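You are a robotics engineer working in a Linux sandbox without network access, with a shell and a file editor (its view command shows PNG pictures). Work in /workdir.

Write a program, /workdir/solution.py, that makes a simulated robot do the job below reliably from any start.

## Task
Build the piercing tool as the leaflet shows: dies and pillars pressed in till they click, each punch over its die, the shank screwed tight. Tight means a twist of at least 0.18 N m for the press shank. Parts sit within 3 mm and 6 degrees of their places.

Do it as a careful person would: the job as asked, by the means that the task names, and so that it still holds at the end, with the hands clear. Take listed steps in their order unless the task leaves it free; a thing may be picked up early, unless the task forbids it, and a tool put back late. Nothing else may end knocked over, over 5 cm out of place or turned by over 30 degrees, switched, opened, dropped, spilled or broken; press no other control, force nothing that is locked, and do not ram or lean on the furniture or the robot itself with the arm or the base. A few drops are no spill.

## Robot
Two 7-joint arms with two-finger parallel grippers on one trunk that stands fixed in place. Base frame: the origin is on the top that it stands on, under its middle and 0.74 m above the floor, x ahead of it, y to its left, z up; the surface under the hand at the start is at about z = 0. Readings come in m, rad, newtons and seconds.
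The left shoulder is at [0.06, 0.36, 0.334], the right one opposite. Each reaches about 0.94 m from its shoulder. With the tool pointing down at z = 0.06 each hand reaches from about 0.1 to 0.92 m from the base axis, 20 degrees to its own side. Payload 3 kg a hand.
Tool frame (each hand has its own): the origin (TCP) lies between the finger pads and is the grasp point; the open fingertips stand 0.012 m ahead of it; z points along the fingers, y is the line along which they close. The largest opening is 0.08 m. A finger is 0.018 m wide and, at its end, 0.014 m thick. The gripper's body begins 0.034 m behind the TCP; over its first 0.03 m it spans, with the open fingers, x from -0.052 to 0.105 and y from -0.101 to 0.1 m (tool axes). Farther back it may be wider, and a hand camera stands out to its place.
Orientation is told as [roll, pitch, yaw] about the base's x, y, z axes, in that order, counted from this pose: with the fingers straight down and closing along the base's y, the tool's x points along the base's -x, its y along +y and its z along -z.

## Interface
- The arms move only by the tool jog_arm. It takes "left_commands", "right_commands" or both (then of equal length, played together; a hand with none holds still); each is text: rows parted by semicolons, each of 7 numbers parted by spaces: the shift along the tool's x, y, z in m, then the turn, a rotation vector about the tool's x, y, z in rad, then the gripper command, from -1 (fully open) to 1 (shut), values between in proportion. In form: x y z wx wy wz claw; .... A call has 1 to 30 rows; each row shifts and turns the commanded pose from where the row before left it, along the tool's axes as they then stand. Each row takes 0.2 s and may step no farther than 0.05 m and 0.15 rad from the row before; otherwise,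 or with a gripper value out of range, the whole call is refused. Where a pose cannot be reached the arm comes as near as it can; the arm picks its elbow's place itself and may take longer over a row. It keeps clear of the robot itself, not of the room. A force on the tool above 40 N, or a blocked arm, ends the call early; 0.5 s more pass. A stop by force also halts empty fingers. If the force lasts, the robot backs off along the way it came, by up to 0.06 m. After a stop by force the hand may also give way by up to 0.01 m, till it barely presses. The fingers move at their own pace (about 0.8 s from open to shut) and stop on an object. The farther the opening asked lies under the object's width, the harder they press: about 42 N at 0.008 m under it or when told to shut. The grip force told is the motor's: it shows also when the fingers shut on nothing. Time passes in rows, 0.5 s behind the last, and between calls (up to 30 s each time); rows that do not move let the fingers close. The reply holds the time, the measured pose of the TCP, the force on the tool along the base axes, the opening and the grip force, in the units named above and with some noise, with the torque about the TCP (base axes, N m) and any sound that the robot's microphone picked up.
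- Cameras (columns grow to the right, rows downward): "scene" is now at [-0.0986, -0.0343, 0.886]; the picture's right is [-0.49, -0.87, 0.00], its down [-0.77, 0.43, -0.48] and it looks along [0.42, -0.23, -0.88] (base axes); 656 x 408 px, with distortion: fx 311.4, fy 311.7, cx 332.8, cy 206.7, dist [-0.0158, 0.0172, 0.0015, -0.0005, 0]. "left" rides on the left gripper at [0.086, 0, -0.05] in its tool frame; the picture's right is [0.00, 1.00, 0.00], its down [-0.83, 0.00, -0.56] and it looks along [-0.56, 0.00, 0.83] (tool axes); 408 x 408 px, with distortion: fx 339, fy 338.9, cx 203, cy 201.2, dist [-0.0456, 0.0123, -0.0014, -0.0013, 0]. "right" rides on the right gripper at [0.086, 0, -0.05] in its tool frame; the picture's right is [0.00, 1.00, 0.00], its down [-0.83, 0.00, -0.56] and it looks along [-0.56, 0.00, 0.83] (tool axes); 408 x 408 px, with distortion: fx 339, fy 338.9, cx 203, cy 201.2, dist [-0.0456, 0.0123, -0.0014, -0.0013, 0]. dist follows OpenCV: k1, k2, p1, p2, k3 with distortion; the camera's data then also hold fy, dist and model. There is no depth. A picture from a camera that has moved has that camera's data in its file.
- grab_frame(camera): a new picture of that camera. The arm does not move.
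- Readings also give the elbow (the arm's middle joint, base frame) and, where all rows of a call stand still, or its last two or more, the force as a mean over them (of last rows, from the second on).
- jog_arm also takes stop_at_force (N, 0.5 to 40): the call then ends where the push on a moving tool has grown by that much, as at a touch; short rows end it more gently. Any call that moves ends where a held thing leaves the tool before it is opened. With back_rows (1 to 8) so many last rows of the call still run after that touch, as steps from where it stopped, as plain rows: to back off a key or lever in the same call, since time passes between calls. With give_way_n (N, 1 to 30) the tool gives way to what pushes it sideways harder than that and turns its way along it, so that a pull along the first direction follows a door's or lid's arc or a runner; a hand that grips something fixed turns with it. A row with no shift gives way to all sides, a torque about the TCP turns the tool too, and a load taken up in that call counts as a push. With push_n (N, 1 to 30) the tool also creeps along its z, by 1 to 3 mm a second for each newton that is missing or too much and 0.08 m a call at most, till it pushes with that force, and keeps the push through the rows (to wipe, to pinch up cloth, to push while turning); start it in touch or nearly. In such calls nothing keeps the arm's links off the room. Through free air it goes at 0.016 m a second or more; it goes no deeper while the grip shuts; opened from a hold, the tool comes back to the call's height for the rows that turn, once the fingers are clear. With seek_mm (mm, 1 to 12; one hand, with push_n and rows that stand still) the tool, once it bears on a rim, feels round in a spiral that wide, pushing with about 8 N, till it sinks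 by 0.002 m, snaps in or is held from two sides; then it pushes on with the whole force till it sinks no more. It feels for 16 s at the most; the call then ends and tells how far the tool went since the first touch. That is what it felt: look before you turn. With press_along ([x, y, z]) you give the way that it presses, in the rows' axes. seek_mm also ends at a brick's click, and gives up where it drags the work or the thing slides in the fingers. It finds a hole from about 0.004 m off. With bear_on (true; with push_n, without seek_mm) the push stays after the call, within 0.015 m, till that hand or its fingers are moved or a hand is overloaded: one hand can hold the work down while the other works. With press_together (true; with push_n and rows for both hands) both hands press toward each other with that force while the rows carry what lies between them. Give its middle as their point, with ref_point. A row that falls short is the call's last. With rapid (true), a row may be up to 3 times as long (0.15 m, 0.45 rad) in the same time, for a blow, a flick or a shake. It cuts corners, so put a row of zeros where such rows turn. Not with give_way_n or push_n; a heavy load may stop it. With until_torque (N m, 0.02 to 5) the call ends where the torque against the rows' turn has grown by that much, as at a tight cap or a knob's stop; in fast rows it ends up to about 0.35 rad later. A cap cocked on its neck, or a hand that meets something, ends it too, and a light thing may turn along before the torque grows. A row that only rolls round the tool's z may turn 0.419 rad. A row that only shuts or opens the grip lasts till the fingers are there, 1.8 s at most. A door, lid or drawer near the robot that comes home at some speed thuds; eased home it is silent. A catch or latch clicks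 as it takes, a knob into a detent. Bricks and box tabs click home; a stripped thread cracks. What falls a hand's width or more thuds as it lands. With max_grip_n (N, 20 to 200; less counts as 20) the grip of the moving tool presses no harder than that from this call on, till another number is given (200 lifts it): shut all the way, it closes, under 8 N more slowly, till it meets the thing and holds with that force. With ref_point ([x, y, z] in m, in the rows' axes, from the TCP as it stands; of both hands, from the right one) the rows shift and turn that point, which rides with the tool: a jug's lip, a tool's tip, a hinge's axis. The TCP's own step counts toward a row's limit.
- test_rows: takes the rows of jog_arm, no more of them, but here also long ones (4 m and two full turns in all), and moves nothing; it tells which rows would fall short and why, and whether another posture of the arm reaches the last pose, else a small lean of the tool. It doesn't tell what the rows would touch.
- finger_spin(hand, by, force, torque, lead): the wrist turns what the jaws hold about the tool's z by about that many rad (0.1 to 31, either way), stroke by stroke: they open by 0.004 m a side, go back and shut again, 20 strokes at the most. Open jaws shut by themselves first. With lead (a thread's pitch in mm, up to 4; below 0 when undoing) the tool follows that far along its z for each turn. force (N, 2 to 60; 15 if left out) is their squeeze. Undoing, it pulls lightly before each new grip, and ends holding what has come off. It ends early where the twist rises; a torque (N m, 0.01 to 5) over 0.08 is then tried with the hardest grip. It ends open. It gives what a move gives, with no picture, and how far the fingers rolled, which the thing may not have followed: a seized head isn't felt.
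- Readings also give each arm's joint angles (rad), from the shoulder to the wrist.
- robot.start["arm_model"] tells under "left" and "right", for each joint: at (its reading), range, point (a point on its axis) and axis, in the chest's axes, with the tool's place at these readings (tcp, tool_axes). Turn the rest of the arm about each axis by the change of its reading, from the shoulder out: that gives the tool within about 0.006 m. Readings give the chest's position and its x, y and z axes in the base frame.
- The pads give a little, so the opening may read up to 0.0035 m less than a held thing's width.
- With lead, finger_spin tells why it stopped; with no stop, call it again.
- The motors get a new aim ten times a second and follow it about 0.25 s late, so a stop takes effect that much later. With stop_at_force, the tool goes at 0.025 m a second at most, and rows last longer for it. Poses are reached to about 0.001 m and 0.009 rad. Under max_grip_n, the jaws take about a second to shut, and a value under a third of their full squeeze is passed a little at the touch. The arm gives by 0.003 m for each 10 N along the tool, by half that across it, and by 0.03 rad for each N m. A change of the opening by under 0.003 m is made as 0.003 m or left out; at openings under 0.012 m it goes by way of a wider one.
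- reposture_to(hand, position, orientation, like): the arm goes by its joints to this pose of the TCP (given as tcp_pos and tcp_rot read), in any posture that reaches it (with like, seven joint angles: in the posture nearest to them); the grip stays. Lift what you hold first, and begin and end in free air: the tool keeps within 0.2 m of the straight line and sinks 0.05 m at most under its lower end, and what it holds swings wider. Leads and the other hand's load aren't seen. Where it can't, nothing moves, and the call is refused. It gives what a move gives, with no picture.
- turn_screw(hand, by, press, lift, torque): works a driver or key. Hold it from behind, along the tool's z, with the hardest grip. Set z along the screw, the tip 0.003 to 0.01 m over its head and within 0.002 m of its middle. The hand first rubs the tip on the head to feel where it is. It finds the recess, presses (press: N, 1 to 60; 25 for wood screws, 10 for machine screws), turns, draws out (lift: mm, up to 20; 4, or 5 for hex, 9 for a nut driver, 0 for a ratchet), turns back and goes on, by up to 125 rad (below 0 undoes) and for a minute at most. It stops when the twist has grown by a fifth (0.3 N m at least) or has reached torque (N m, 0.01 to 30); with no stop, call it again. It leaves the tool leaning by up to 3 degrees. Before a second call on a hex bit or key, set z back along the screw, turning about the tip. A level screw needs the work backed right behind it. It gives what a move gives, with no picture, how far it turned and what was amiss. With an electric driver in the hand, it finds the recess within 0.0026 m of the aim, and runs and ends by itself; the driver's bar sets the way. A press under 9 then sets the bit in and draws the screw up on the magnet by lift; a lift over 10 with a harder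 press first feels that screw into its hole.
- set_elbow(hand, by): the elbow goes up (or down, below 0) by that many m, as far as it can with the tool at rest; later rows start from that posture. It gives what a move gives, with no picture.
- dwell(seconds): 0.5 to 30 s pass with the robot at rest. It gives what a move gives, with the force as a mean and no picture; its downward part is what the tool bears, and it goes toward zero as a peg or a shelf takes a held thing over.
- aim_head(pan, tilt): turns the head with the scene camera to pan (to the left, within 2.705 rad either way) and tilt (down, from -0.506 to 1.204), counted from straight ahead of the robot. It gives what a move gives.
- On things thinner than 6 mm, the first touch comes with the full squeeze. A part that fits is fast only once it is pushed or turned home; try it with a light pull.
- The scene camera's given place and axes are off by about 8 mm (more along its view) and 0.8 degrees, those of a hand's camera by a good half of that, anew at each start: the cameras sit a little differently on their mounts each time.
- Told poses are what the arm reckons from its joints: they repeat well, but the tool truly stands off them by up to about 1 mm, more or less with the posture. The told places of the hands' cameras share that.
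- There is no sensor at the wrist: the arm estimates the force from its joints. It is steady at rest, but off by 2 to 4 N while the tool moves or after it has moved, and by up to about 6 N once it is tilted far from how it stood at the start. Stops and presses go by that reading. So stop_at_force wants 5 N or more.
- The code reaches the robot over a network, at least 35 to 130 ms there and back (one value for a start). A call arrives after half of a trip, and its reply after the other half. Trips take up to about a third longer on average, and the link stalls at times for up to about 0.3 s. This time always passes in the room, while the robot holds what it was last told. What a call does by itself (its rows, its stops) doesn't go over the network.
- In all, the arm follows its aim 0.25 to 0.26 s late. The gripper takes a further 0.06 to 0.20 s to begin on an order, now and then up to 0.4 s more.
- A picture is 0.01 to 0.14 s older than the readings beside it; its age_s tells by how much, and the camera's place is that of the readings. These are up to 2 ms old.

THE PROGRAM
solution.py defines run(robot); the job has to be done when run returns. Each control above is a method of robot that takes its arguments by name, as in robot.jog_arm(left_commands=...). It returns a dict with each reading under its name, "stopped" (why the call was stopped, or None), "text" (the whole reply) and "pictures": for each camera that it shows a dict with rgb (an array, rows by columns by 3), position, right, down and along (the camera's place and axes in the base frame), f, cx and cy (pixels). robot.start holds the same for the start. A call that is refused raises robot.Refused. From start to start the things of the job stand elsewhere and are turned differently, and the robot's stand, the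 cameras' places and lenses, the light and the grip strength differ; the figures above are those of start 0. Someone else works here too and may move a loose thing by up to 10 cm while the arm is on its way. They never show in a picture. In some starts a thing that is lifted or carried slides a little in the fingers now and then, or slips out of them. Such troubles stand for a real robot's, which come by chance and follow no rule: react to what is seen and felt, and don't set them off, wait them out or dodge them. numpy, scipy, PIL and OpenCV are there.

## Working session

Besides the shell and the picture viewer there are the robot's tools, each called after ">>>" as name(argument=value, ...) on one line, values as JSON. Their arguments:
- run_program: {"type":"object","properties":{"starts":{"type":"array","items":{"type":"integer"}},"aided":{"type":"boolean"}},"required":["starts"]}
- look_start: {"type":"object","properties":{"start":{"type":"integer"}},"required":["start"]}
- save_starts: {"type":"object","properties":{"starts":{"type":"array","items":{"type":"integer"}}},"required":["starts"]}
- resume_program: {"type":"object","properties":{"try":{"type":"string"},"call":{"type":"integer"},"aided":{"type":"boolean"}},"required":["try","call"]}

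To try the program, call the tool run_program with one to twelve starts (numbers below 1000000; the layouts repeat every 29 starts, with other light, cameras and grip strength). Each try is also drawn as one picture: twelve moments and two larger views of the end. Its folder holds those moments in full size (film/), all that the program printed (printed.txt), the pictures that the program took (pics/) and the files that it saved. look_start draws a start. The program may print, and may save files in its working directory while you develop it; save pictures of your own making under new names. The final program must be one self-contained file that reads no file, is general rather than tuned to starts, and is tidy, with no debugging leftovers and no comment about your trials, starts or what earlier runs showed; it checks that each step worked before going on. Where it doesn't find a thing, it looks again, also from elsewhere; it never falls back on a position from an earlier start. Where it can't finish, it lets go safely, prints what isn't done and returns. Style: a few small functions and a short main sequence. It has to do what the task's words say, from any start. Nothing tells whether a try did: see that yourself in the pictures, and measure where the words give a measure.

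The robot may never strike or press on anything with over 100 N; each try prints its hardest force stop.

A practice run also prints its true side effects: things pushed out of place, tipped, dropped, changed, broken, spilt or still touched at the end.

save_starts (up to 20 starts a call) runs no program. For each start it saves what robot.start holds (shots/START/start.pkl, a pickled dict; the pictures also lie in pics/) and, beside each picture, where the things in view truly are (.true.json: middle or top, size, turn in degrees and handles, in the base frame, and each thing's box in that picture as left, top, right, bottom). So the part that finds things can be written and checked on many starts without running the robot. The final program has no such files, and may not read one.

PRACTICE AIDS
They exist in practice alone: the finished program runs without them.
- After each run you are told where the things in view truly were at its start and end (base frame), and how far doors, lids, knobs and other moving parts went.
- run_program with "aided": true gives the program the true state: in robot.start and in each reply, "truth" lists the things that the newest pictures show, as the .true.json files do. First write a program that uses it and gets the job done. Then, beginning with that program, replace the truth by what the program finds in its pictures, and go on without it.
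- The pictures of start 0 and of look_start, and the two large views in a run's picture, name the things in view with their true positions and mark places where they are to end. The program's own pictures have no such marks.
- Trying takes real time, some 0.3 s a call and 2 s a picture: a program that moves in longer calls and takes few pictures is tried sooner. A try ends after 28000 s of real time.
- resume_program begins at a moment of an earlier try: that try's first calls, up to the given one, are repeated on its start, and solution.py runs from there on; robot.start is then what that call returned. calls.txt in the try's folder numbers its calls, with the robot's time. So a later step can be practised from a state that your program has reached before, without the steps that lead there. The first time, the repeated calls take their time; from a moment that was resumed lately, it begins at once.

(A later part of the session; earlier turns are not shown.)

```bash
cd /workdir; cat src/0* src/10_shapes.py src/20_vision.py
```

```text
"""Builds the piercing tool in the leaflet's order, finding every part with the hand cameras.

Lengths are in metres, but for the shape tables (mm). A pose is a 4 x 4 matrix in the base frame.
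"""
from contextlib import suppress
from dataclasses import dataclass, field
from functools import cache, cached_property
from itertools import product

import cv2
import numpy as np
from scipy.sparse.csgraph import dijkstra
from scipy.spatial.distance import cdist
from scipy.spatial.transform import Rotation

MM = 0.001
UP = np.array([0.0, 0.0, 1.0])
DOWN = np.diag([-1.0, 1.0, -1.0])
TURNS = np.arange(24) * np.pi / 12


class Trouble(Exception):
    """A step did not work."""


class Refusal(Trouble):
    """The robot would not make a move."""


# ---------------------------------------------------------------- poses

def rot_z(angle):
    c, s, o = np.cos(angle), np.sin(angle), np.zeros(np.shape(angle))
    return np.stack([c, -s, o, s, c, o, o, o, o + 1], -1).reshape(o.shape + (3, 3))


def rot_y(angle):
    c, s, o = np.cos(angle), np.sin(angle), np.zeros(np.shape(angle))
    return np.stack([c, o, s, o, o + 1, o, -s, o, c], -1).reshape(o.shape + (3, 3))


def pose_of(place=(0, 0, 0), axes=np.eye(3)):
    pose = np.eye(4)
    pose[:3, :3], pose[:3, 3] = axes, place
    return pose


def nudge(six):
    """The pose of a shift and a rotation vector."""
    return pose_of(six[:3], Rotation.from_rotvec(six[3:]).as_matrix())


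def raised(pose, height):
    return pose_of(UP * height) @ pose


def apply(pose, points):
    return np.asarray(points) @ pose[:3, :3].T + pose[:3, 3]


def unit(vectors):
    return vectors / (np.linalg.norm(vectors, axis=-1, keepdims=True) + 1e-12)


inv, norm = np.linalg.inv, np.linalg.norm


# ---------------------------------------------------------------- shapes

def block(length, width, foot, top, corner=5, x=0, bevel=1):
    return np.array([x, length / 2, width / 2, corner, bevel, foot, top]) * MM


def rod(diameter, foot, top, bevel=1, x=0):
    return block(diameter, diameter, foot, top, diameter / 2, x, bevel)


@dataclass
class Shape:
    """Upright blocks and rods. The first has the colour, and the holes (x, diameter), which go through or not."""
    colour: str
    solids: list
    holes: tuple = ()
    lead_in: float = 1
    through: bool = True
    berth: float = 0  # how far off the robot keeps by itself (m)
    smooth: tuple = (0, 0)  # the heights between which it shows no edge

    @property
    def height(self):
        return max(solid[6] for solid in self.solids)

    @property
    def width(self):
        return 2 * self.solids[0][2]

    @property
    def round(self):
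        return self.solids[0][1] == self.solids[0][3]


SHAPES = {
    "shoe": Shape("grey", [block(150, 84, 0, 20)], ((-52, 16.25), (-16, 24.3), (16, 18.3), (52, 16.25)), 1, False),
    "holder": Shape("green", [block(208, 56, 0, 24)], ((-78, 18), (-26, 18), (26, 16), (78, 10)), 0.7, False),
    "stripper": Shape("grey", [block(134, 40, 0, 10)], ((-52, 16.6), (-16, 14.6), (16, 8.6), (52, 16.6))),
    "punch plate": Shape("orange", [block(138, 50, 0, 16), rod(8, 15, 36)],
                         ((-52, 16.4), (-16, 14.2), (16, 8.2), (52, 16.4))),
    "large die": Shape("grey", [rod(24, 0, 19)], ((0, 14.4),), 0),
    "small die": Shape("grey", [rod(18, 0, 19)], ((0, 8.4),), 0),
    "pillar": Shape("grey", [rod(16, 0, 89.7), rod(11, 94, 94, 0)], smooth=(80, 93)),
    "collar": Shape("gold", [rod(26, 0, 12)], ((0, 16.7),)),
    "spring": Shape("blue", [rod(26, 0, 28, 0)], ((0, 16.7),)),
    "large punch": Shape("gold", [rod(20, 52, 62, 0.6), rod(14, 0, 52, 0)]),
    "small punch": Shape("gold", [rod(16, 52, 62, 0.6), rod(8, 0, 52, 0)]),
    "shank": Shape("grey", [rod(50, 0, 6, 0.6), rod(25, 5, 23), rod(25, 25, 36, 2)]),
    "leaflet": Shape("grey", [block(420, 297, -4, 0)]),
    "far side": Shape("grey", [block(1200, 1200, 0, 270)]),
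    "arm base": Shape("grey", [rod(140, 0, 140), block(130, 130, 0, 100, 30, -60), block(150, 190, 0, 30, 30, -80)],
                      berth=0.031),
    "mast foot": Shape("grey", [rod(100, 0, 100), block(180, 50, 85, 125, 10, -12)]),
    "mast": Shape("grey", [block(50, 40, 0, 900)]),
}


@dataclass(eq=False)
class Thing:
    kind: str
    pose: np.ndarray

    @property
    def shape(self):
        return SHAPES[self.kind]

    @property
    def place(self):
        return self.pose[:3, 3]

    @property
    def middle(self):
        return apply(self.pose, UP * self.shape.height / 2)

    @property
    def top(self):
        return apply(self.pose, rims(self.kind)[:, :3])[:, 2].max()

    @property
    def reversed(self):
        """The pose with the ends changed over."""
        return self.pose @ pose_of(UP * self.shape.height, DOWN)

    @property
    def lying(self):
        return abs(self.pose[2, 2]) < 0.9

    @property
    def headed(self):
        """Whether a turn about the vertical shows."""
        return self.lying or not self.shape.round

    def distance(self, points, hollow=False):
        """Signed distance of points from the thing's surface, with its holes open if hollow."""
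        x, y, z = np.moveaxis(apply(inv(self.pose), points), -1, 0)
        nearest = np.inf
        for centre, half_x, half_y, corner, bevel, foot, top in self.shape.solids:
            flat = corner_distance(abs(x - centre) - half_x + corner, abs(y) - half_y + corner) - corner
            for hole_x, diameter in self.shape.holes if hollow else ():
                flat = np.maximum(flat, diameter / 2 * MM - np.hypot(x - hole_x * MM, y))
            tall = np.maximum(foot - z, z - top)
            nearest = np.minimum(nearest, np.maximum(corner_distance(flat, tall), (flat + tall + bevel) / np.sqrt(2)))
        return nearest


def corner_distance(a, b):
    return np.hypot(np.maximum(a, 0), np.maximum(b, 0)) + np.minimum(np.maximum(a, b), 0)


def rim(solid, z, inset=0):
    """Points round a solid at one height, and the rim's direction at each."""
    centre, (half_x, half_y, corner) = solid[0], solid[1:4] - inset
    if half_x == corner:
        turn = rot_z(np.arange(36) * np.pi / 18)
        return turn[:, :, 0] * corner + [centre, 0, z], turn[:, :, 1]
    xs, ys = np.linspace(-1, 1, 24) * (half_x - corner), np.linspace(-1, 1, 12) * (half_y - corner)
    points = [(x, s * half_y, z) for x in xs for s in (1, -1)] + [(s * half_x, y, z) for y in ys for s in (1, -1)]
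    return np.array(points) + [centre, 0, 0], np.repeat(np.eye(3)[:2], [48, 24], axis=0)


@cache
def rims(kind):
    """Points and directions of a kind's edges; a bevel has two."""
    shape, found = SHAPES[kind], []
    walls = [(solid, 1, (1, -1)) for solid in shape.solids]
    walls += [(np.r_[rod(size, 0, 0, shape.lead_in, x)[:5], shape.solids[0][5:]], -1, (1, -1)[:1 + shape.through])
              for x, size in shape.holes]
    for solid, inward, ends in walls:
        bevel = solid[4]
        for end, drop in product(ends, {0, bevel}):
            found.append(np.hstack(rim(solid, solid[5 + (end > 0)] - end * drop, inward * (bevel - drop))))
    found = np.unique(np.vstack(found), axis=0)
    return found[(found[:, 2] <= shape.smooth[0] * MM) | (found[:, 2] >= shape.smooth[1] * MM)]


def edges(thing, eye, others=()):
    """Points and directions (in the thing's frame) of the edges that can be seen from eye."""
    local_eye, found = apply(inv(thing.pose), eye), [rims(thing.kind)]
    for centre, radius, _, corner, _, foot, top in thing.shape.solids:
        x, y = local_eye[0] - centre, local_eye[1]
        if radius == corner and np.hypot(x, y) > 1.5 * radius:
            for side, z in product((1, -1), np.arange(foot + 2 * MM, top - MM, max(2 * MM, (top - foot) / 18))):
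                across = np.arctan2(y, x) + side * np.arccos(radius / np.hypot(x, y))
                found.append([centre + radius * np.cos(across), radius * np.sin(across), z, *UP])
    found = np.vstack(found)
    world = apply(thing.pose, found[:, :3])
    sight = world[:, None] + unit(eye - world)[:, None] * np.geomspace(0.5 * MM, 0.2, 34)[:, None]
    near = [each for each in others if each is not thing and each.distance(sight[::8, ::4]).min() < 0.04]
    seen = np.all([each.distance(sight, hollow=True).min(1) > -0.02 * MM for each in (thing, *near)], axis=0)
    return found[seen, :3], found[seen, 3:]


# ---------------------------------------------------------------- pictures and edge fitting

class View:
    """A hand camera's picture, with the tool's pose at that moment."""

    def __init__(self, picture, arm):
        self.mount, self.tool, self.opening = arm.mount, arm.pose, arm.opening
        axes = camera_axes(picture)
        self.told = pose_of(arm.pose[:3, 3] - axes @ inv(arm.camera)[:3, 3], axes)
        self.lens = np.array([[picture["f"], 0, picture["cx"]],
                              [0, picture.get("fy", picture["f"]), picture["cy"]], [0, 0, 1]])
        self.dist = np.array(picture.get("dist", np.zeros(5)), float)
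        self.image = cv2.GaussianBlur(np.asarray(picture["rgb"], np.float32), (0, 0), 0.7)

    @property
    def pose(self):
        return self.told @ nudge(self.mount)

    @property
    def eye(self):
        return self.pose[:3, 3]

    @property
    def free(self):
        """1 where the fingers do not hide the picture."""
        mask = np.ones(self.image.shape[:2], np.float32)
        finger = np.array([(x, y + self.opening / 2, z) for x in (-0.01, 0.01)
                           for y, z in ((0.001, 0.013), (0.017, 0.013), (0.03, -0.03), (0.001, -0.03))])
        for side in (1, -1):
            corners = self.project(apply(self.tool, finger * [1, side, 1])).round().astype(np.int32)
            cv2.fillConvexPoly(mask, cv2.convexHull(corners), 0)
        return mask

    def project(self, points):
        x, y, z = np.moveaxis(apply(inv(self.pose), points), -1, 0)
        x, y = (np.clip(v / np.maximum(z, MM), -2, 2) for v in (x, y))
        (k1, k2, p1, p2, k3), r = self.dist, x * x + y * y
        gain = 1 + r * (k1 + r * (k2 + r * k3))
        bent = np.stack([x * gain + 2 * p1 * x * y + p2 * (r + 2 * x * x),
                         y * gain + 2 * p2 * x * y + p1 * (r + 2 * y * y)], -1)
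        return bent * np.diag(self.lens)[:2] + self.lens[:2, 2]

    def ground(self, pixels, z):
        """Where the pixels' rays meet the level z."""
        flat = cv2.undistortPoints(np.array(pixels, float).reshape(-1, 1, 2), self.lens, self.dist)[:, 0]
        rays = np.c_[flat, np.ones(len(flat))] @ self.pose[:3, :3].T
        return self.eye + rays * (z - self.eye[2]) / np.minimum(rays[:, 2:], -0.01)

    def at(self, mask, points):
        """A mask's values at the points; 0 outside the picture and behind the fingers."""
        return sample(mask * self.free, self.project(points), cv2.BORDER_CONSTANT)

    @cached_property
    def colours(self):
        """A mask for each colour, judged against the wood's tint so that the light does not matter."""
        red, light, blue = np.moveaxis(np.log(cv2.GaussianBlur(self.image, (0, 0), 0.7) + 4), -1, 0)
        red, blue = red - light, blue - light
        woody = (abs(red - 0.22) < 0.22) & (abs(blue + 0.38) < 0.24)
        red, light, blue = (each - np.median(each[woody] if woody.any() else each) for each in (red, light, blue))
        grey = (abs(blue - 0.34) < 0.21) & (red > -0.4)
        return {"gold": (blue < -0.25) & (red < 0.3), "orange": red > 0.35, "green": (red < -0.35) & (blue < 0.2),
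                "blue": blue > 0.55, "grey": grey, "white": grey & (light > 0), "wood": np.hypot(red, blue) < 0.12}


def camera_axes(picture):
    return Rotation.from_matrix(np.c_[picture["right"], picture["down"], picture["along"]]).as_matrix()


def sample(image, pixels, border=cv2.BORDER_REPLICATE):
    grid = pixels.astype(np.float32).reshape(len(pixels), -1, 2)
    values = cv2.remap(image, grid, None, cv2.INTER_LINEAR, borderMode=border)
    return values.reshape(pixels.shape[:-1] + image.shape[2:])


def plain(colours):
    """The contrast from which an edge between such colours is plain: less in the shade."""
    return 4 + 0.2 * colours.mean(-1)


def shown_edges(view, thing, others):
    """The edge points (in the thing's frame) that the view shows, and their normals in the picture."""
    if abs(view.project(thing.middle) - view.lens[:2, 2]).max() < 2 * view.lens[0, 2]:
        points, directions = edges(thing, view.eye, others)
        if len(points):
            shown = view.at(1, apply(thing.pose, points)) > 0.99
            ends = view.project(apply(thing.pose, [points[shown], (points + 0.1 * MM * directions)[shown]]))
            return points[shown], unit(ends[1] - ends[0])[:, ::-1] * [1, -1]
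    return np.zeros((0, 3)), np.zeros((0, 2))


def match_edges(view, thing, reach, others):
    """Seeks each edge of the thing up to reach pixels to its sides.

    Returns the edge points, the pixels found, the edges' normals and their contrast; None if few show.
    """
    points, normals = shown_edges(view, thing, others)
    if len(points) < 8:
        return None
    pixels, along = view.project(apply(thing.pose, points)), normals[:, ::-1] * [1, -1]
    steps = np.arange(-reach - 1, reach + 1.01, 0.25)
    line = pixels[:, None] + steps[:, None] * normals[:, None]
    profile = np.mean([sample(view.image, line + k * along[:, None]) for k in (-1, 0, 1)], axis=0)
    slope, steps = norm(profile[:, 6:] - profile[:, :-6], axis=-1), steps[4:-4]
    before, here, after = slope[:, :-2], slope[:, 1:-1], slope[:, 2:]
    peaks = here * ((here >= before) & (here > after))
    best = np.arange(len(points)), np.argmax(peaks * np.exp(-(steps / reach) ** 2), axis=1)
    fraction = (after[best] - before[best]) / np.maximum(2 * (2 * here[best] - before[best] - after[best]), 1e-3)
    offsets = steps[best[1]] + 0.25 * np.clip(fraction, -1, 1)
    return points, pixels + offsets[:, None] * normals, normals, np.minimum(peaks[best] / plain(profile.mean(1)), 1) ** 2


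def misfit(view, points, match):
    """How many pixels the points lie beside the edges found for them."""
    return ((view.project(points) - match[1]) * match[2]).sum(-1)


def support(views, things, others=()):
    """The share of the things' edges that the views bear out; 0 if none shows them."""
    borne = shown = 0
    for view, thing in product(views, things):
        if match := match_edges(view, thing, 3, others):
            errors = misfit(view, apply(thing.pose, match[0]), match)
            borne, shown = borne + match[3] @ np.exp(-(errors / 1.4) ** 2), shown + len(errors)
    return borne / max(shown, 30)


class Body:
    """Things that move as one. play is how far they may well be off, along and about the frame's axes."""

    def __init__(self, things, play=None, frame=None):
        self.things, self.frame = things, pose_of(things[0].middle) if frame is None else frame
        self.play = np.array([0.006, 0.006, 0, 0, 0, 0.15 * things[0].headed] if play is None else play)
        self.within, self.shift = [inv(self.frame) @ thing.pose for thing in things], np.zeros(6)

    def move(self, shift):
        self.shift[:] = shift
        for thing, within in zip(self.things, self.within):
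            thing.pose = self.frame @ nudge(shift) @ within


def evolve(tries, score, jitters):
    """The best of many tries, bred on over a few ever finer rounds."""
    dice = np.random.default_rng(0)
    for number, jitter in enumerate([*jitters, 0]):
        best = tries[np.argsort(-score(tries, number))[:40]]
        tries = np.vstack([best, np.repeat(best, 15, axis=0) + dice.normal(0, 1, (600, best.shape[1])) * jitter])
    return tries[0]


def seek(view, body, others=()):
    """Moves the body, within its play, to where the view shows most of its edges."""
    def score(tries, number):
        moved = points @ Rotation.from_rotvec(-tries[:, 3:]).as_matrix() + tries[:, None, :3]
        pixels, across = view.project(apply(body.frame, moved)), normals * (4, 3, 2, 1)[number]
        one, other = sample(view.image, pixels + across), sample(view.image, pixels - across)
        return np.tanh(norm(one - other, axis=-1) / plain((one + other) / 2) / 1.2).mean(1) - 0.004 * ((tries / (body.play + 1e-9)) ** 2).sum(1)

    shown = [shown_edges(view, thing, others) for thing in body.things]
    points = np.vstack([apply(within, each[0]) for within, each in zip(body.within, shown)])
    normals = np.vstack([each[1] for each in shown])
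    if len(points) >= 8:
        tries = np.random.default_rng(0).normal(0, 1, (2000, 6)) * np.linspace(0, 1.6, 2000)[:, None] * body.play
        body.move(evolve(tries, score, np.outer([0.2, 0.1, 0.04], body.play)))


def leverage(frame, points, slopes):
    """How shifts along and turns about a frame's axes change the misfits."""
    return np.c_[slopes @ frame[:3, :3], np.cross(points - frame[:3, 3], slopes) @ frame[:3, :3]]


def improve(matches, bodies, mounts, scale):
    """One robust least-squares step on the bodies and the cameras' mounts. Misfits over scale pixels count little."""
    play = np.array([body.play for body in bodies] + [[0.005] * 3 + [0.008] * 3] * len(mounts))
    values = np.array([body.shift for body in bodies] + list(mounts))
    stiffness, pull = np.eye(play.size), (values / (play + 1e-9)).ravel()
    for i, view, thing, match in matches:
        points = apply(thing.pose, match[0])
        errors = misfit(view, points + 1e-5 * np.eye(4)[:, None, :3], match)
        slopes, levers = (errors[:3] - errors[3]).T / 1e-5, np.zeros((len(points), *play.shape))
        levers[:, i] = leverage(bodies[i].frame, points, slopes)
        for j in (j for j, mount in enumerate(mounts) if mount is view.mount):
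            levers[:, len(bodies) + j] = -leverage(view.pose, points, slopes)
        levers = (levers * play).reshape(len(points), -1)
        weighed = levers.T * match[3] / (1 + (errors[3] / scale) ** 2)
        stiffness, pull = stiffness + weighed @ levers, pull + weighed @ errors[3]
    values -= np.linalg.solve(stiffness, pull).reshape(play.shape) * play
    for body, shift in zip(bodies, values):
        body.move(shift)
    for mount, shift in zip(mounts, values[len(bodies):]):
        mount[:] = shift


def align(views, bodies, others=(), reaches=(5, 3, 2), mounts=()):
    """Moves the bodies, and mends the cameras' mounts, till the edges lie on those in the views."""
    for reach in reaches:
        matches = [(i, view, thing, match) for i, body in enumerate(bodies) for thing in body.things for view in views
                   if (match := match_edges(view, thing, reach, others))]
        for _ in range(3):
            improve(matches, bodies, mounts, reach / 3)


def spot(view, body, others=()):
    """Finds a body near where it is thought to be, and tells how well it shows there."""
    seek(view, body, others)
    align([view], [body], others, (3, 2))
    return support([view], body.things, others)


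def calibrate(views, things, others):
    """Finds how the cameras truly sit on the hands, from things that several views show."""
    mounts, matches = list({id(view.mount): view.mount for view in views}.values()), []
    for view, (i, thing) in product(views, enumerate(things)):
        twin, rest = Thing(thing.kind, thing.pose), [each for each in others if each is not thing]
        if spot(view, Body([twin], [0.01, 0.01, 0.004, 0, 0, 0.03]), rest) > 0.4:
            matches.append((i, view, thing, match_edges(view, twin, 2, rest)))
    bodies = [Body([thing]) for thing in things]
    for scale in (30, 15, 8, 4, 2):
        improve(matches, bodies, mounts, scale)
    align(views, bodies, others, (4, 2), mounts)

cat: 'src/0*': No such file or directory
```

```bash
cd /workdir; cat src/25_finding.py src/30_arm.py src/40_rig.py
```

```text
# ---------------------------------------------------------------- finding things

SEEN = 0.33  # the support at which a thing counts as being there
TOPPLED = {  # how far from its foot a part that has fallen over is gripped (mm), and the tilts at which it may rest
    "large die": (23, 1.571), "small die": (23, 1.571, 0.75), "pillar": (60, 1.571), "spring": (25, 1.571),
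    "large punch": (60, 1.513), "small punch": (60, 1.494)}


def find_leaflet(views):
    """The sheet that leans back from the robot, and the ground behind it, where other people's things lie."""
    def score(tries, _):
        points = sheet @ rot_z(-tries[:, 2]) + tries[:, None] * [1, 1, 0]
        return sum(view.at(view.colours["white"] - 3.0 * view.colours["wood"], points).sum(1) for view in views)

    lean = nudge([0, 0, 0.133, 1.06, 0, 0])
    sheet = apply(lean, np.mgrid[-0.2:0.201:0.05, -0.14:0.141:0.056, :1].reshape(3, -1).T)
    tries = np.random.default_rng(0).uniform([0.2, -0.5, -2.8], [0.9, 0.5, -0.35], (5000, 3))
    x, y, heading = evolve(tries, score, np.outer([0.03, 0.02, 0.01, 0.005, 0.002], [1, 1, 4]))
    foot = pose_of((x, y, 0), rot_z(heading))
    return [Thing("leaflet", foot @ lean), Thing("far side", foot @ pose_of((0, 0.69, 0)))]


def blobs(view, colour, known):
    """The convex outlines of a colour's patches, away from the known things."""
    taken = [cover(view, thing, 9) for thing in known if thing.shape.colour == colour and thing.top < view.eye[2]]
    mask = (view.colours[colour] * view.free * (sum(taken) == 0)).astype(np.uint8)
    mask = cv2.morphologyEx(mask, cv2.MORPH_CLOSE, np.ones((3, 3)))
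    outlines = cv2.findContours(mask, cv2.RETR_EXTERNAL, cv2.CHAIN_APPROX_SIMPLE)[0]
    return [cv2.convexHull(each).astype(np.float32) for each in outlines if cv2.contourArea(each) > 20]


def outline(view, thing):
    """The convex outline of the thing's coloured solid."""
    solid = thing.shape.solids[0]
    points = apply(thing.pose, np.vstack([rim(solid, z)[0] for z in solid[5:]]))
    return cv2.convexHull(view.project(points).astype(np.float32))


def cover(view, thing, spread=1):
    """The mask of what lies within the outline, drawn with a pen so many pixels wide."""
    mask = cv2.fillConvexPoly(np.zeros(view.image.shape[:2], np.uint8), outline(view, thing).round().astype(np.int32), 1)
    return cv2.dilate(mask, np.ones((spread, spread)))


def overlap(a, b):
    shared = cv2.intersectConvexConvex(a, b)[0]
    return shared / (cv2.contourArea(a) + cv2.contourArea(b) - shared)


def resting(kind, tilt):
    """The pose of a thing that rests on the top at a tilt, with its coloured solid over the origin."""
    axes, centre = rot_y(tilt), SHAPES[kind].solids[0][5:].mean()
    return pose_of((-axes[0, 2] * centre, 0, -(rims(kind)[:, :3] @ axes[2]).min()), axes)


def guesses(view, kind, rest, known=()):
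    """Ways for a thing to rest like this, somewhere, so that it explains a patch of its colour."""
    shape, found = SHAPES[kind], []
    height = apply(rest, UP * shape.solids[0][5:].mean())[2]
    for blob in blobs(view, shape.colour, known):
        centre, sides, angle = cv2.minAreaRect(view.ground(blob, height)[:, :2].astype(np.float32))
        turns = TURNS if Thing(kind, rest).lying else [0] if shape.round else [0, np.pi]
        heading = np.radians(angle + 90 * (sides[1] > sides[0]))
        things = [Thing(kind, pose_of((*centre, 0), rot_z(heading + turn)) @ rest) for turn in turns]
        things = [thing for thing in things if overlap(outline(view, thing), blob) > 0.45]
        found += things if len(things) < 4 else sorted(things, key=lambda thing: -support([view], [thing]))[:4]
    return found


def likeness(views, thing, others):
    """How well the thing's edges show in the views and its colour just fills its outline, from 0 to 1."""
    hits = shown = 0
    for view in views:
        solid, colour = cover(view, thing), view.colours[thing.shape.colour]
        hits += (solid * colour * view.free).sum()
        shown += (np.maximum(solid, cover(view, thing, 7) * colour) * view.free).sum()
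    return support(views, [thing], others) * min(hits / (shown + 1) / 0.6, 1)


def level_under(thing, known):
    """The height of what lies under a thing's middle: the holder, or else the top."""
    return max([0] + [each.top for each in known if each.kind == "holder" and each.distance([*thing.middle[:2], 0.01]) < 0])


def find(views, kinds, known, fallen=False):
    """All things of these kinds that the views show besides the known ones, the surest first."""
    found, rests = [], [(kind, np.eye(4)) for kind in kinds if fallen or kind != "pillar"]
    rests += [(kind, resting(kind, tilt)) for kind in kinds if fallen for tilt in TOPPLED.get(kind, ())[1:]]
    levels = [0] + [each.top for each in known if fallen and each.kind == "holder"]
    for view, (kind, rest), level in product(views, rests, levels):
        for thing in guesses(view, kind, raised(rest, level), known):
            if apart(view, thing, known) and level_under(thing, known) == level:
                align([view], [Body([thing])], known, (8, 4, 2))
                if likeness([view], thing, known) > 0.3 and not any(alike(thing, each[1]) for each in found):
                    align(views, [Body([thing])], known, (6, 3))
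                    found.append((likeness(views, thing, known), thing, view))
    chosen = []
    for score, thing, view in sorted(found, key=lambda each: -each[0]):
        if score > SEEN and apart(view, thing, chosen):
            chosen.append(thing)
    return chosen


def unrest(view, pose):
    """How much a lying pillar's sheen changes along it just inside its foot: little, unless that is the tapered end."""
    x, y, _ = apply(inv(pose), view.eye)
    arc = rot_z(np.arctan2(y, x) + np.linspace(-0.8, 0.8, 24))[..., 0] * SHAPES["pillar"].width / 2
    strip = sample(view.image, view.project(apply(pose, arc + np.arange(2.5, 10, 0.33)[:, None, None] * UP * MM)))
    return np.median(norm(strip[4:] - strip[:-4], axis=-1).mean(1))


def apart(view, thing, others):
    """Whether the thing stands in plain sight, and its patch in the view is none of the others'."""
    patch, sight = outline(view, thing), np.linspace(thing.middle, view.eye, 100)
    return all(each.distance(sight).min() > 0.003 and
               (each.shape.colour != thing.shape.colour or overlap(outline(view, each), patch) < 0.3) for each in others)


def alike(a, b):
    axis = 2 if a.shape.round else 0
    return a.kind == b.kind and norm(a.place - b.place) < 0.006 and a.pose[:3, axis] @ b.pose[:3, axis] > 0.9


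# ---------------------------------------------------------------- arms

UPPER_ARM, FOREARM, WRIST = np.array([[0.0825, 0, 0.316], [-0.0825, 0, 0.384], [-0.088, 0, 0.207]])
TUCKED = np.array([-0.5, 0, 2.2, 0, 1.3])  # joints 2 to 6 with the hand drawn in and up
LINK_BALLS = [np.array(balls) * MM for balls in (  # x, y, z, radius; from the shoulder out
    [(0, -75, 0, 60), (0, -30, 0, 60), (0, -30, -60, 58), (0, 0, -120, 58), (0, 0, -170, 58)],
    [(0, 30, 0, 60), (0, 75, 0, 60), (0, 30, 60, 58), (0, 0, 120, 58), (0, 0, 170, 58)],
    [(0, 0, 216, 58), (20, 10, 260, 55), (80, 60, 316, 55), (80, 20, 316, 55)],
    [(0, -20, 0, 55), (0, -60, 0, 55), (-80, 0, 60, 55), (-80, 0, 100, 58)],
    [(0, 0, -220, 58), (0, 45, -170, 50), (0, 80, -100, 35), (0, 75, 0, 55), (0, 40, 0, 55)],
    [(0, 0, 0, 50), (-88, 0, -35, 50), (-88, 0, 10, 50)],
    [(0, 0, -135, 46), (0, 65, -122, 24), (0, -65, -122, 24), (88, 0, -62, 19), (60, 0, -78, 12)]
    + [(0, y, -54, 20) for y in range(-82, 83, 20)] + [(0, y, -82, 29) for y in range(-75, 76, 30)]
    + [(-39, y, z, 15) for y in (-6, 6) for z in (-58, -73)])]


def finger_balls(opening):
    profile = [(3, 7, 5, 7), (-3, 7, 5, 7), (3, 7, -4, 7), (-3, 7, -4, 7), (0, 13, -16, 11), (0, 18, -29, 11)]
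    return np.array([(x, s * (y + opening / 2 / MM), z, r) for x, y, z, r in profile for s in (1, -1)]) * MM


def placed(balls, place, axes):
    """Balls given in some frames, told in the base frame."""
    centres = balls[:, :3] @ np.swapaxes(axes, -1, -2) + place[..., None, :]
    return np.concatenate([centres, np.broadcast_to(balls[:, 3:], centres.shape[:-1] + (1,))], -1)


def gap_to_things(balls, things):
    gaps = [(thing.distance(balls[..., :3]) - balls[..., 3]).min(-1) - thing.shape.berth for thing in things]
    return np.min(gaps + [np.ones(balls.shape[:-2])], axis=0)


def lowest(balls):
    return (balls[..., 2] - balls[..., 3]).min(-1)


def gap_between(a, b):
    offset = a[..., :, None, :3] - b[..., None, :, :3]
    return (np.sqrt(np.einsum("...i,...i", offset, offset)) - a[..., :, None, 3] - b[..., None, :, 3]).min((-1, -2))


class Arm:
    """One arm's geometry and its readings."""

    def __init__(self, name, start):
        model = start["arm_model"][name]
        self.name, self.claw, self.mount, self.tuned = name, -1.0, np.zeros(6), False
        self.shoulder = np.add(start["chest position"], model["point"][0])
        self.limits = np.array(model["range"])
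        self.signs = np.where(np.arange(7) % 2, 1, np.sign(model["axis"][0][2]))
        self.read(start)
        picture = start["pictures"][name]
        self.camera = inv(self.pose) @ pose_of(picture["position"], camera_axes(picture))
        self.aim = self.pose  # the commanded pose, which the rows of a move start from
        self.load = None  # the thing in the fingers, with its pose in the tool's frame

    def read(self, reply):
        axes = Rotation.from_euler("xyz", reply[f"{self.name}_tcp_rot"]).as_matrix() @ DOWN
        self.pose = pose_of(reply[f"{self.name}_tcp_pos"], axes)
        self.joints = np.array(reply[f"{self.name}_joint angles"])
        self.force = np.array(reply[f"{self.name}_force"])
        self.opening = reply[f"{self.name}_gripper_width"]

    def links(self, joints):
        """Place and axes of each link; the last is the tool's frame."""
        angles, axes = np.asarray(joints) * self.signs, [np.eye(3)]
        for i in range(7):
            axes.append(axes[-1] @ (rot_y if i % 2 else rot_z)(angles[..., i]))
        elbow = self.shoulder + axes[3] @ UPPER_ARM
        wrist = elbow + axes[4] @ FOREARM
        return list(zip([self.shoulder] * 3 + [elbow, wrist, wrist, wrist + axes[6] @ WRIST], axes[1:]))

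    def balls(self, joints):
        return [placed(balls, *link) for balls, link in zip(LINK_BALLS, self.links(joints))]

    def tip_balls(self):
        """The fingers and what they hold, in the tool's frame."""
        points = apply(self.load.pose, rims(self.load.kind)[::11, :3]) if self.load else np.zeros((0, 3))
        return np.vstack([finger_balls(self.opening), np.c_[points, np.zeros(len(points))]])

    def postures(self, pose):
        """Joint angles for a tool pose, four for each step of the last joint; NaN where there are none."""
        q7 = np.arange(*self.limits[6], 0.06) * self.signs[6]
        axes6 = pose[:3, :3] @ rot_z(-q7)
        reach = pose[:3, 3] - axes6 @ WRIST - self.shoulder
        straight = np.arctan2(*UPPER_ARM[::2]) - np.arctan2(*FOREARM[::2])
        cosine = ((reach ** 2).sum(1) - norm(UPPER_ARM) ** 2 - norm(FOREARM) ** 2) / 2 / norm(UPPER_ARM) / norm(FOREARM)
        found = []
        with np.errstate(invalid="ignore"):
            q4 = straight + np.arccos(cosine)
            in4, in6 = rot_y(-q4) @ UPPER_ARM + FOREARM, np.einsum("nji,nj->ni", axes6, reach)
            swing = np.arccos(in4[:, 2] / np.hypot(in6[:, 0], in6[:, 2]))
        for flip in (1, -1):
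            q6 = (flip * swing - np.arctan2(in6[:, 0], in6[:, 2]) + 2) % (2 * np.pi) - 2
            in5 = np.einsum("nij,nj->ni", rot_y(q6), in6) * in4[:, :1]
            q5 = np.arctan2(-in5[:, 1], in5[:, 0])
            axes3 = axes6 @ rot_y(-q6) @ rot_z(-q5) @ rot_y(-q4)
            for s in (1, -1):
                found.append(np.c_[np.arctan2(s * axes3[:, 1, 2], s * axes3[:, 0, 2]),
                                   s * np.arccos(np.clip(axes3[:, 2, 2], -1, 1)),
                                   np.arctan2(s * axes3[:, 2, 1], -s * axes3[:, 2, 0]), q4, q5, q6, q7])
        return np.vstack(found) * self.signs

    def slack(self, joints):
        """How far the nearest joint is from its end, or the elbow from straight."""
        ends = np.minimum(joints - self.limits[:, 0], self.limits[:, 1] - joints).min(-1)
        return np.minimum(ends, joints[..., 3] - 0.55)

    def room(self, joints, things, other_balls):
        """The least distance of the arm from the things, the other arm, itself and the top."""
        balls = self.balls(joints)
        outer = np.concatenate(balls[2:], -2)
        apart = cdist(outer[..., :3].reshape(-1, 3), other_balls[:, :3]) - other_balls[:, 3]
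        apart = (apart.min(1).reshape(outer.shape[:-1]) - outer[..., 3]).min(-1)
        itself = gap_between(np.concatenate([balls[4][..., 3:, :], *balls[5:]], -2), np.concatenate(balls[:2], -2))
        return np.min([gap_to_things(outer, things), apart - 0.022, itself, lowest(np.concatenate(balls[2:6], -2))], axis=0)

    def parked(self, away_from):
        """A raised posture that turns the arm's back on a place."""
        x, y = (self.shoulder - away_from)[:2]
        side = np.sign(self.shoulder[1])
        heading = side * np.clip(np.arctan2(side * y, x) % (2 * np.pi), 1.0, 2.7) if y * side > -abs(x) else side * 1.6
        return np.array([heading, -0.1, 0, 1.7, 0, np.pi - 1.6, 0]) * self.signs


def find_path(start, goal, room, limits):
    """Joint waypoints between which room() is ample, but for near the ends; None if there is no way."""
    def spare(joints):
        return room(joints) - np.minimum(0.035, (at_ends + 0.04 * cdist(joints, nodes[:2])).min(1))

    dice, nodes, blocked, checked = np.random.default_rng(0), np.array([start, goal]), [], set()
    at_ends = room(nodes) - 0.006
    for spread in (0, 0.15, 0.3, 0.3, 0.5, 0.5, 0.8, 0.8, 1.2):
        extra = start + dice.uniform(-0.2, 1.2, (200, 1)).clip(0, 1) * (goal - start)
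        extra[:, 1:6] += dice.uniform(0, min(2 * spread, 1), (200, 1)) * (TUCKED - extra[:, 1:6])
        extra = np.clip(extra + dice.normal(0, spread, (200, 7)), limits[:, 0] + 0.03, limits[:, 1] - 0.03)
        nodes = np.vstack([nodes, extra[spare(extra) > 0.01][:40 * bool(spread)]])
        cost = cdist(nodes, nodes) ** 1.3 + 0.5
        for _ in range(80):
            for a, b in blocked:
                cost[a, b] = cost[b, a] = np.inf
            before, route = dijkstra(cost, indices=1, return_predecessors=True)[1], [0]
            while route[-1] != 1 and before[route[-1]] >= 0:
                route.append(before[route[-1]])
            if route[-1] != 1:
                break
            legs = set(zip(route, route[1:])) - checked
            for a, b in legs:
                steps = int(abs(nodes[a] - nodes[b]).max() / 0.03) + 2
                if spare(np.linspace(nodes[a], nodes[b], steps)).min() < 0:
                    blocked.append((a, b))
                else:
                    checked.add((a, b))
            if legs <= checked:
                return nodes[route]
    return None


# ---------------------------------------------------------------- moving the robot

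TRAVEL_FLOOR = 0.10  # nothing but the leaflet and the growing tool stands higher


class Rig:
    """The robot, the fixed frame round it, and the loose things on the top, of which some are built in."""

    def __init__(self, robot):
        self.robot, self.reply = robot, robot.start
        self.arms = [Arm(name, robot.start) for name in ("left", "right")]
        self.frame = [Thing("mast foot", np.eye(4)), Thing("mast", pose_of((-0.007, 0, 0.11), rot_y(-0.2)))]
        self.frame += [Thing("arm base", pose_of(arm.shoulder * [1, 1, 0])) for arm in self.arms]
        self.things, self.built, self.floor = [], [], 0.27
        self.fast = False  # whether the step's part has clicked, or got tight
        self.tried, self.doubted = [], []  # the reaches made in this step, and things that were not as thought
        self.lost = np.array([0.4, 0, 0])  # where the step's part was last known to be
        self.dice = np.random.default_rng(0)

    @property
    def host(self):
        """The shoe or, once it is on, the punch plate: what takes the next part."""
        return [thing for thing in self.built if thing.kind in ("shoe", "punch plate")][-1]

    def other(self, arm):
        return self.arms[arm is self.arms[0]]

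    def around(self, *left_out):
        return [thing for thing in self.frame + self.things if thing not in left_out]

    def loose(self, kind):
        return [thing for thing in self.things if thing.kind == kind and thing not in self.built]

    def call(self, control, **arguments):
        """Calls a control, takes in the readings, checks the hold, and tells why the call was stopped."""
        try:
            self.reply = getattr(self.robot, control)(**arguments)
        except self.robot.Refused as refusal:
            raise Refusal(f"{control} was refused: {refusal}") from None
        for arm in self.arms:
            arm.read(self.reply)
        self.fast |= "snap" in str(self.reply.get("heard"))
        for arm in (arm for arm in self.arms if arm.load and arm.opening < 0.004):
            kind, arm.load, arm.aim, self.lost = arm.load.kind, None, arm.pose, arm.pose[:3, 3]
            raise Trouble(f"the {kind} slipped out")
        return self.reply["stopped"]

    def jog(self, arm, rows, **options):
        text = ";".join(" ".join(f"{value:.5f}" for value in (*row, arm.claw)) for row in rows)
        return self.call("jog_arm", **{f"{arm.name}_commands": text}, **options)

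    def grip(self, arm, opening):
        if (claw := max(1 - opening / 0.04, -1)) != arm.claw:
            arm.claw = claw
            self.jog(arm, [np.zeros(6)])

    def slide(self, arm, pose, step=0.02, **options):
        """Moves the tool straight to a pose; tells whether it got there."""
        change = inv(arm.aim) @ pose
        shift, turn = change[:3, 3], Rotation.from_matrix(change[:3, :3]).as_rotvec()
        count = int(max(norm(shift) / step, norm(turn) / 0.08)) + 1
        rows = [(*Rotation.from_rotvec(-turn * i / count).apply(shift / count), *turn / count) for i in range(count)]
        stopped = any(self.jog(arm, rows[first:first + 30], **options) for first in range(0, count, 30))
        if stopped:
            pose = arm.aim @ nudge(np.r_[shift, turn] * (inv(arm.aim) @ arm.pose)[:3, 3].dot(shift) / shift.dot(shift))
        miss = arm.pose[:3, 3] - pose[:3, 3]
        arm.aim = arm.pose if norm(miss) > 0.004 else pose_of(0.2 * miss * (not options)) @ pose
        return not stopped and norm(miss) < 0.004

    def lift(self, arm, height):
        if height > arm.aim[2, 3] + MM:
            self.slide(arm, raised(arm.aim, height - arm.aim[2, 3]), 0.012)

    def swing(self, arm, joints, splits=3):
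        """Goes to a nearby posture by the joints or, where the robot finds that too tight, in straight bits."""
        place, axes = arm.links(joints)[-1]
        try:
            reached = not self.call("reposture_to", hand=arm.name, position=place.tolist(), like=joints.tolist(),
                                    orientation=Rotation.from_matrix(axes @ DOWN).as_euler("xyz").tolist())
            arm.aim = pose_of(place, axes) if reached else arm.pose
        except Refusal:
            if splits and abs(joints - arm.joints).max() > 0.25:
                self.swing(arm, (arm.joints + joints) / 2, splits - 1)
                return self.swing(arm, joints, splits - 1)
            reached = self.slide(arm, pose_of(place, axes), 0.005, stop_at_force=15)
        if not reached:
            raise Trouble(f"the {arm.name} arm did not get through")

    def travel(self, arm, goal):
        """Goes to a posture by a way above all loose things, with the other arm parked."""
        def room(joints):
            tip, balls = placed(arm.tip_balls(), *arm.links(joints)[-1]), arm.balls(joints)
            hand, whole = np.concatenate([tip, balls[6]], -2), np.concatenate([tip, *balls[2:]], -2)
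            return np.min([arm.room(joints, self.frame, other), gap_to_things(hand, self.around()),
                           lowest(whole) - self.floor], axis=0)

        other = np.vstack(self.other(arm).balls(self.other(arm).joints))
        path = find_path(arm.joints, goal, room, arm.limits)
        if path is None:
            raise Trouble(f"there is no way for the {arm.name} arm")
        for a, b in zip(path, path[1:]):
            for joints in np.linspace(a, b, int((abs(b - a) / [1, 1, 1, 1, 1.5, 1.5, 3]).max()) + 2)[1:]:
                self.swing(arm, joints)

    def park(self, arm, away_from):
        goal = arm.parked(away_from)
        if abs(goal - arm.joints).max() > 0.3:
            self.travel(arm, goal)

    def go(self, arm, posture):
        """Takes the other arm out of the way, then travels."""
        other, goal = self.other(arm), arm.links(posture)[-1][0]
        gaps = gap_between(np.concatenate(arm.balls(np.linspace(arm.joints, posture, 12))[2:], -2),
                           np.vstack(other.balls(other.joints)))
        if gaps.min() < 0.2 and abs(other.parked(goal) - other.joints).max() > 0.3:
            if gaps[0] < 0.09:
                self.park(arm, other.shoulder)
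            self.park(other, goal)
        self.travel(arm, posture)

    def approach(self, reach, opening):
        """Opens the fingers so far and goes to the posture over a reach."""
        self.tried.append(reach)
        self.grip(reach.arm, opening)
        self.go(reach.arm, reach.posture)

    def nearest(self, place):
        return min(self.arms, key=lambda arm: norm(arm.pose[:3, 3] - place))

    def stance(self, arm, poses):
        """The cost and the posture, at the first of the tool poses, of best passing through them all."""
        joints = np.array([arm.postures(pose) for pose in poses])
        with np.errstate(invalid="ignore"):
            slack = arm.slack(joints).min(0)
            usable = (slack > 0.03) & (abs(np.diff(joints, axis=0)).max((0, 2), initial=0) < 1.2)
        if not usable.any():
            return np.inf, None
        joints, slack, other = joints[:, usable], slack[usable], self.other(arm)
        room = arm.room(joints, self.frame, np.vstack(other.balls(other.parked(poses[0][:3, 3])))).min(0)
        cost = 2 * lack(slack, 0.03, 0.4) + 5 * lack(room, 0.008, 0.07) + 0.1 * (joints[0][:, [2, 4]] ** 2).sum(1)
        cost += 0.08 * norm(joints[0] - arm.joints, axis=1)
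        return cost.min(), joints[0, cost.argmin()]

    def look(self, arm):
        self.call("dwell", seconds=0.5)
        return View(self.robot.grab_frame(camera=arm.name)["pictures"][arm.name], arm)


def lack(value, least, ample):
    """0 for an ample value, rising to 1 at the least that will do, and endless below it."""
    return np.where(value < least, np.inf, np.maximum((ample - value) / (ample - least), 0) ** 2)
```

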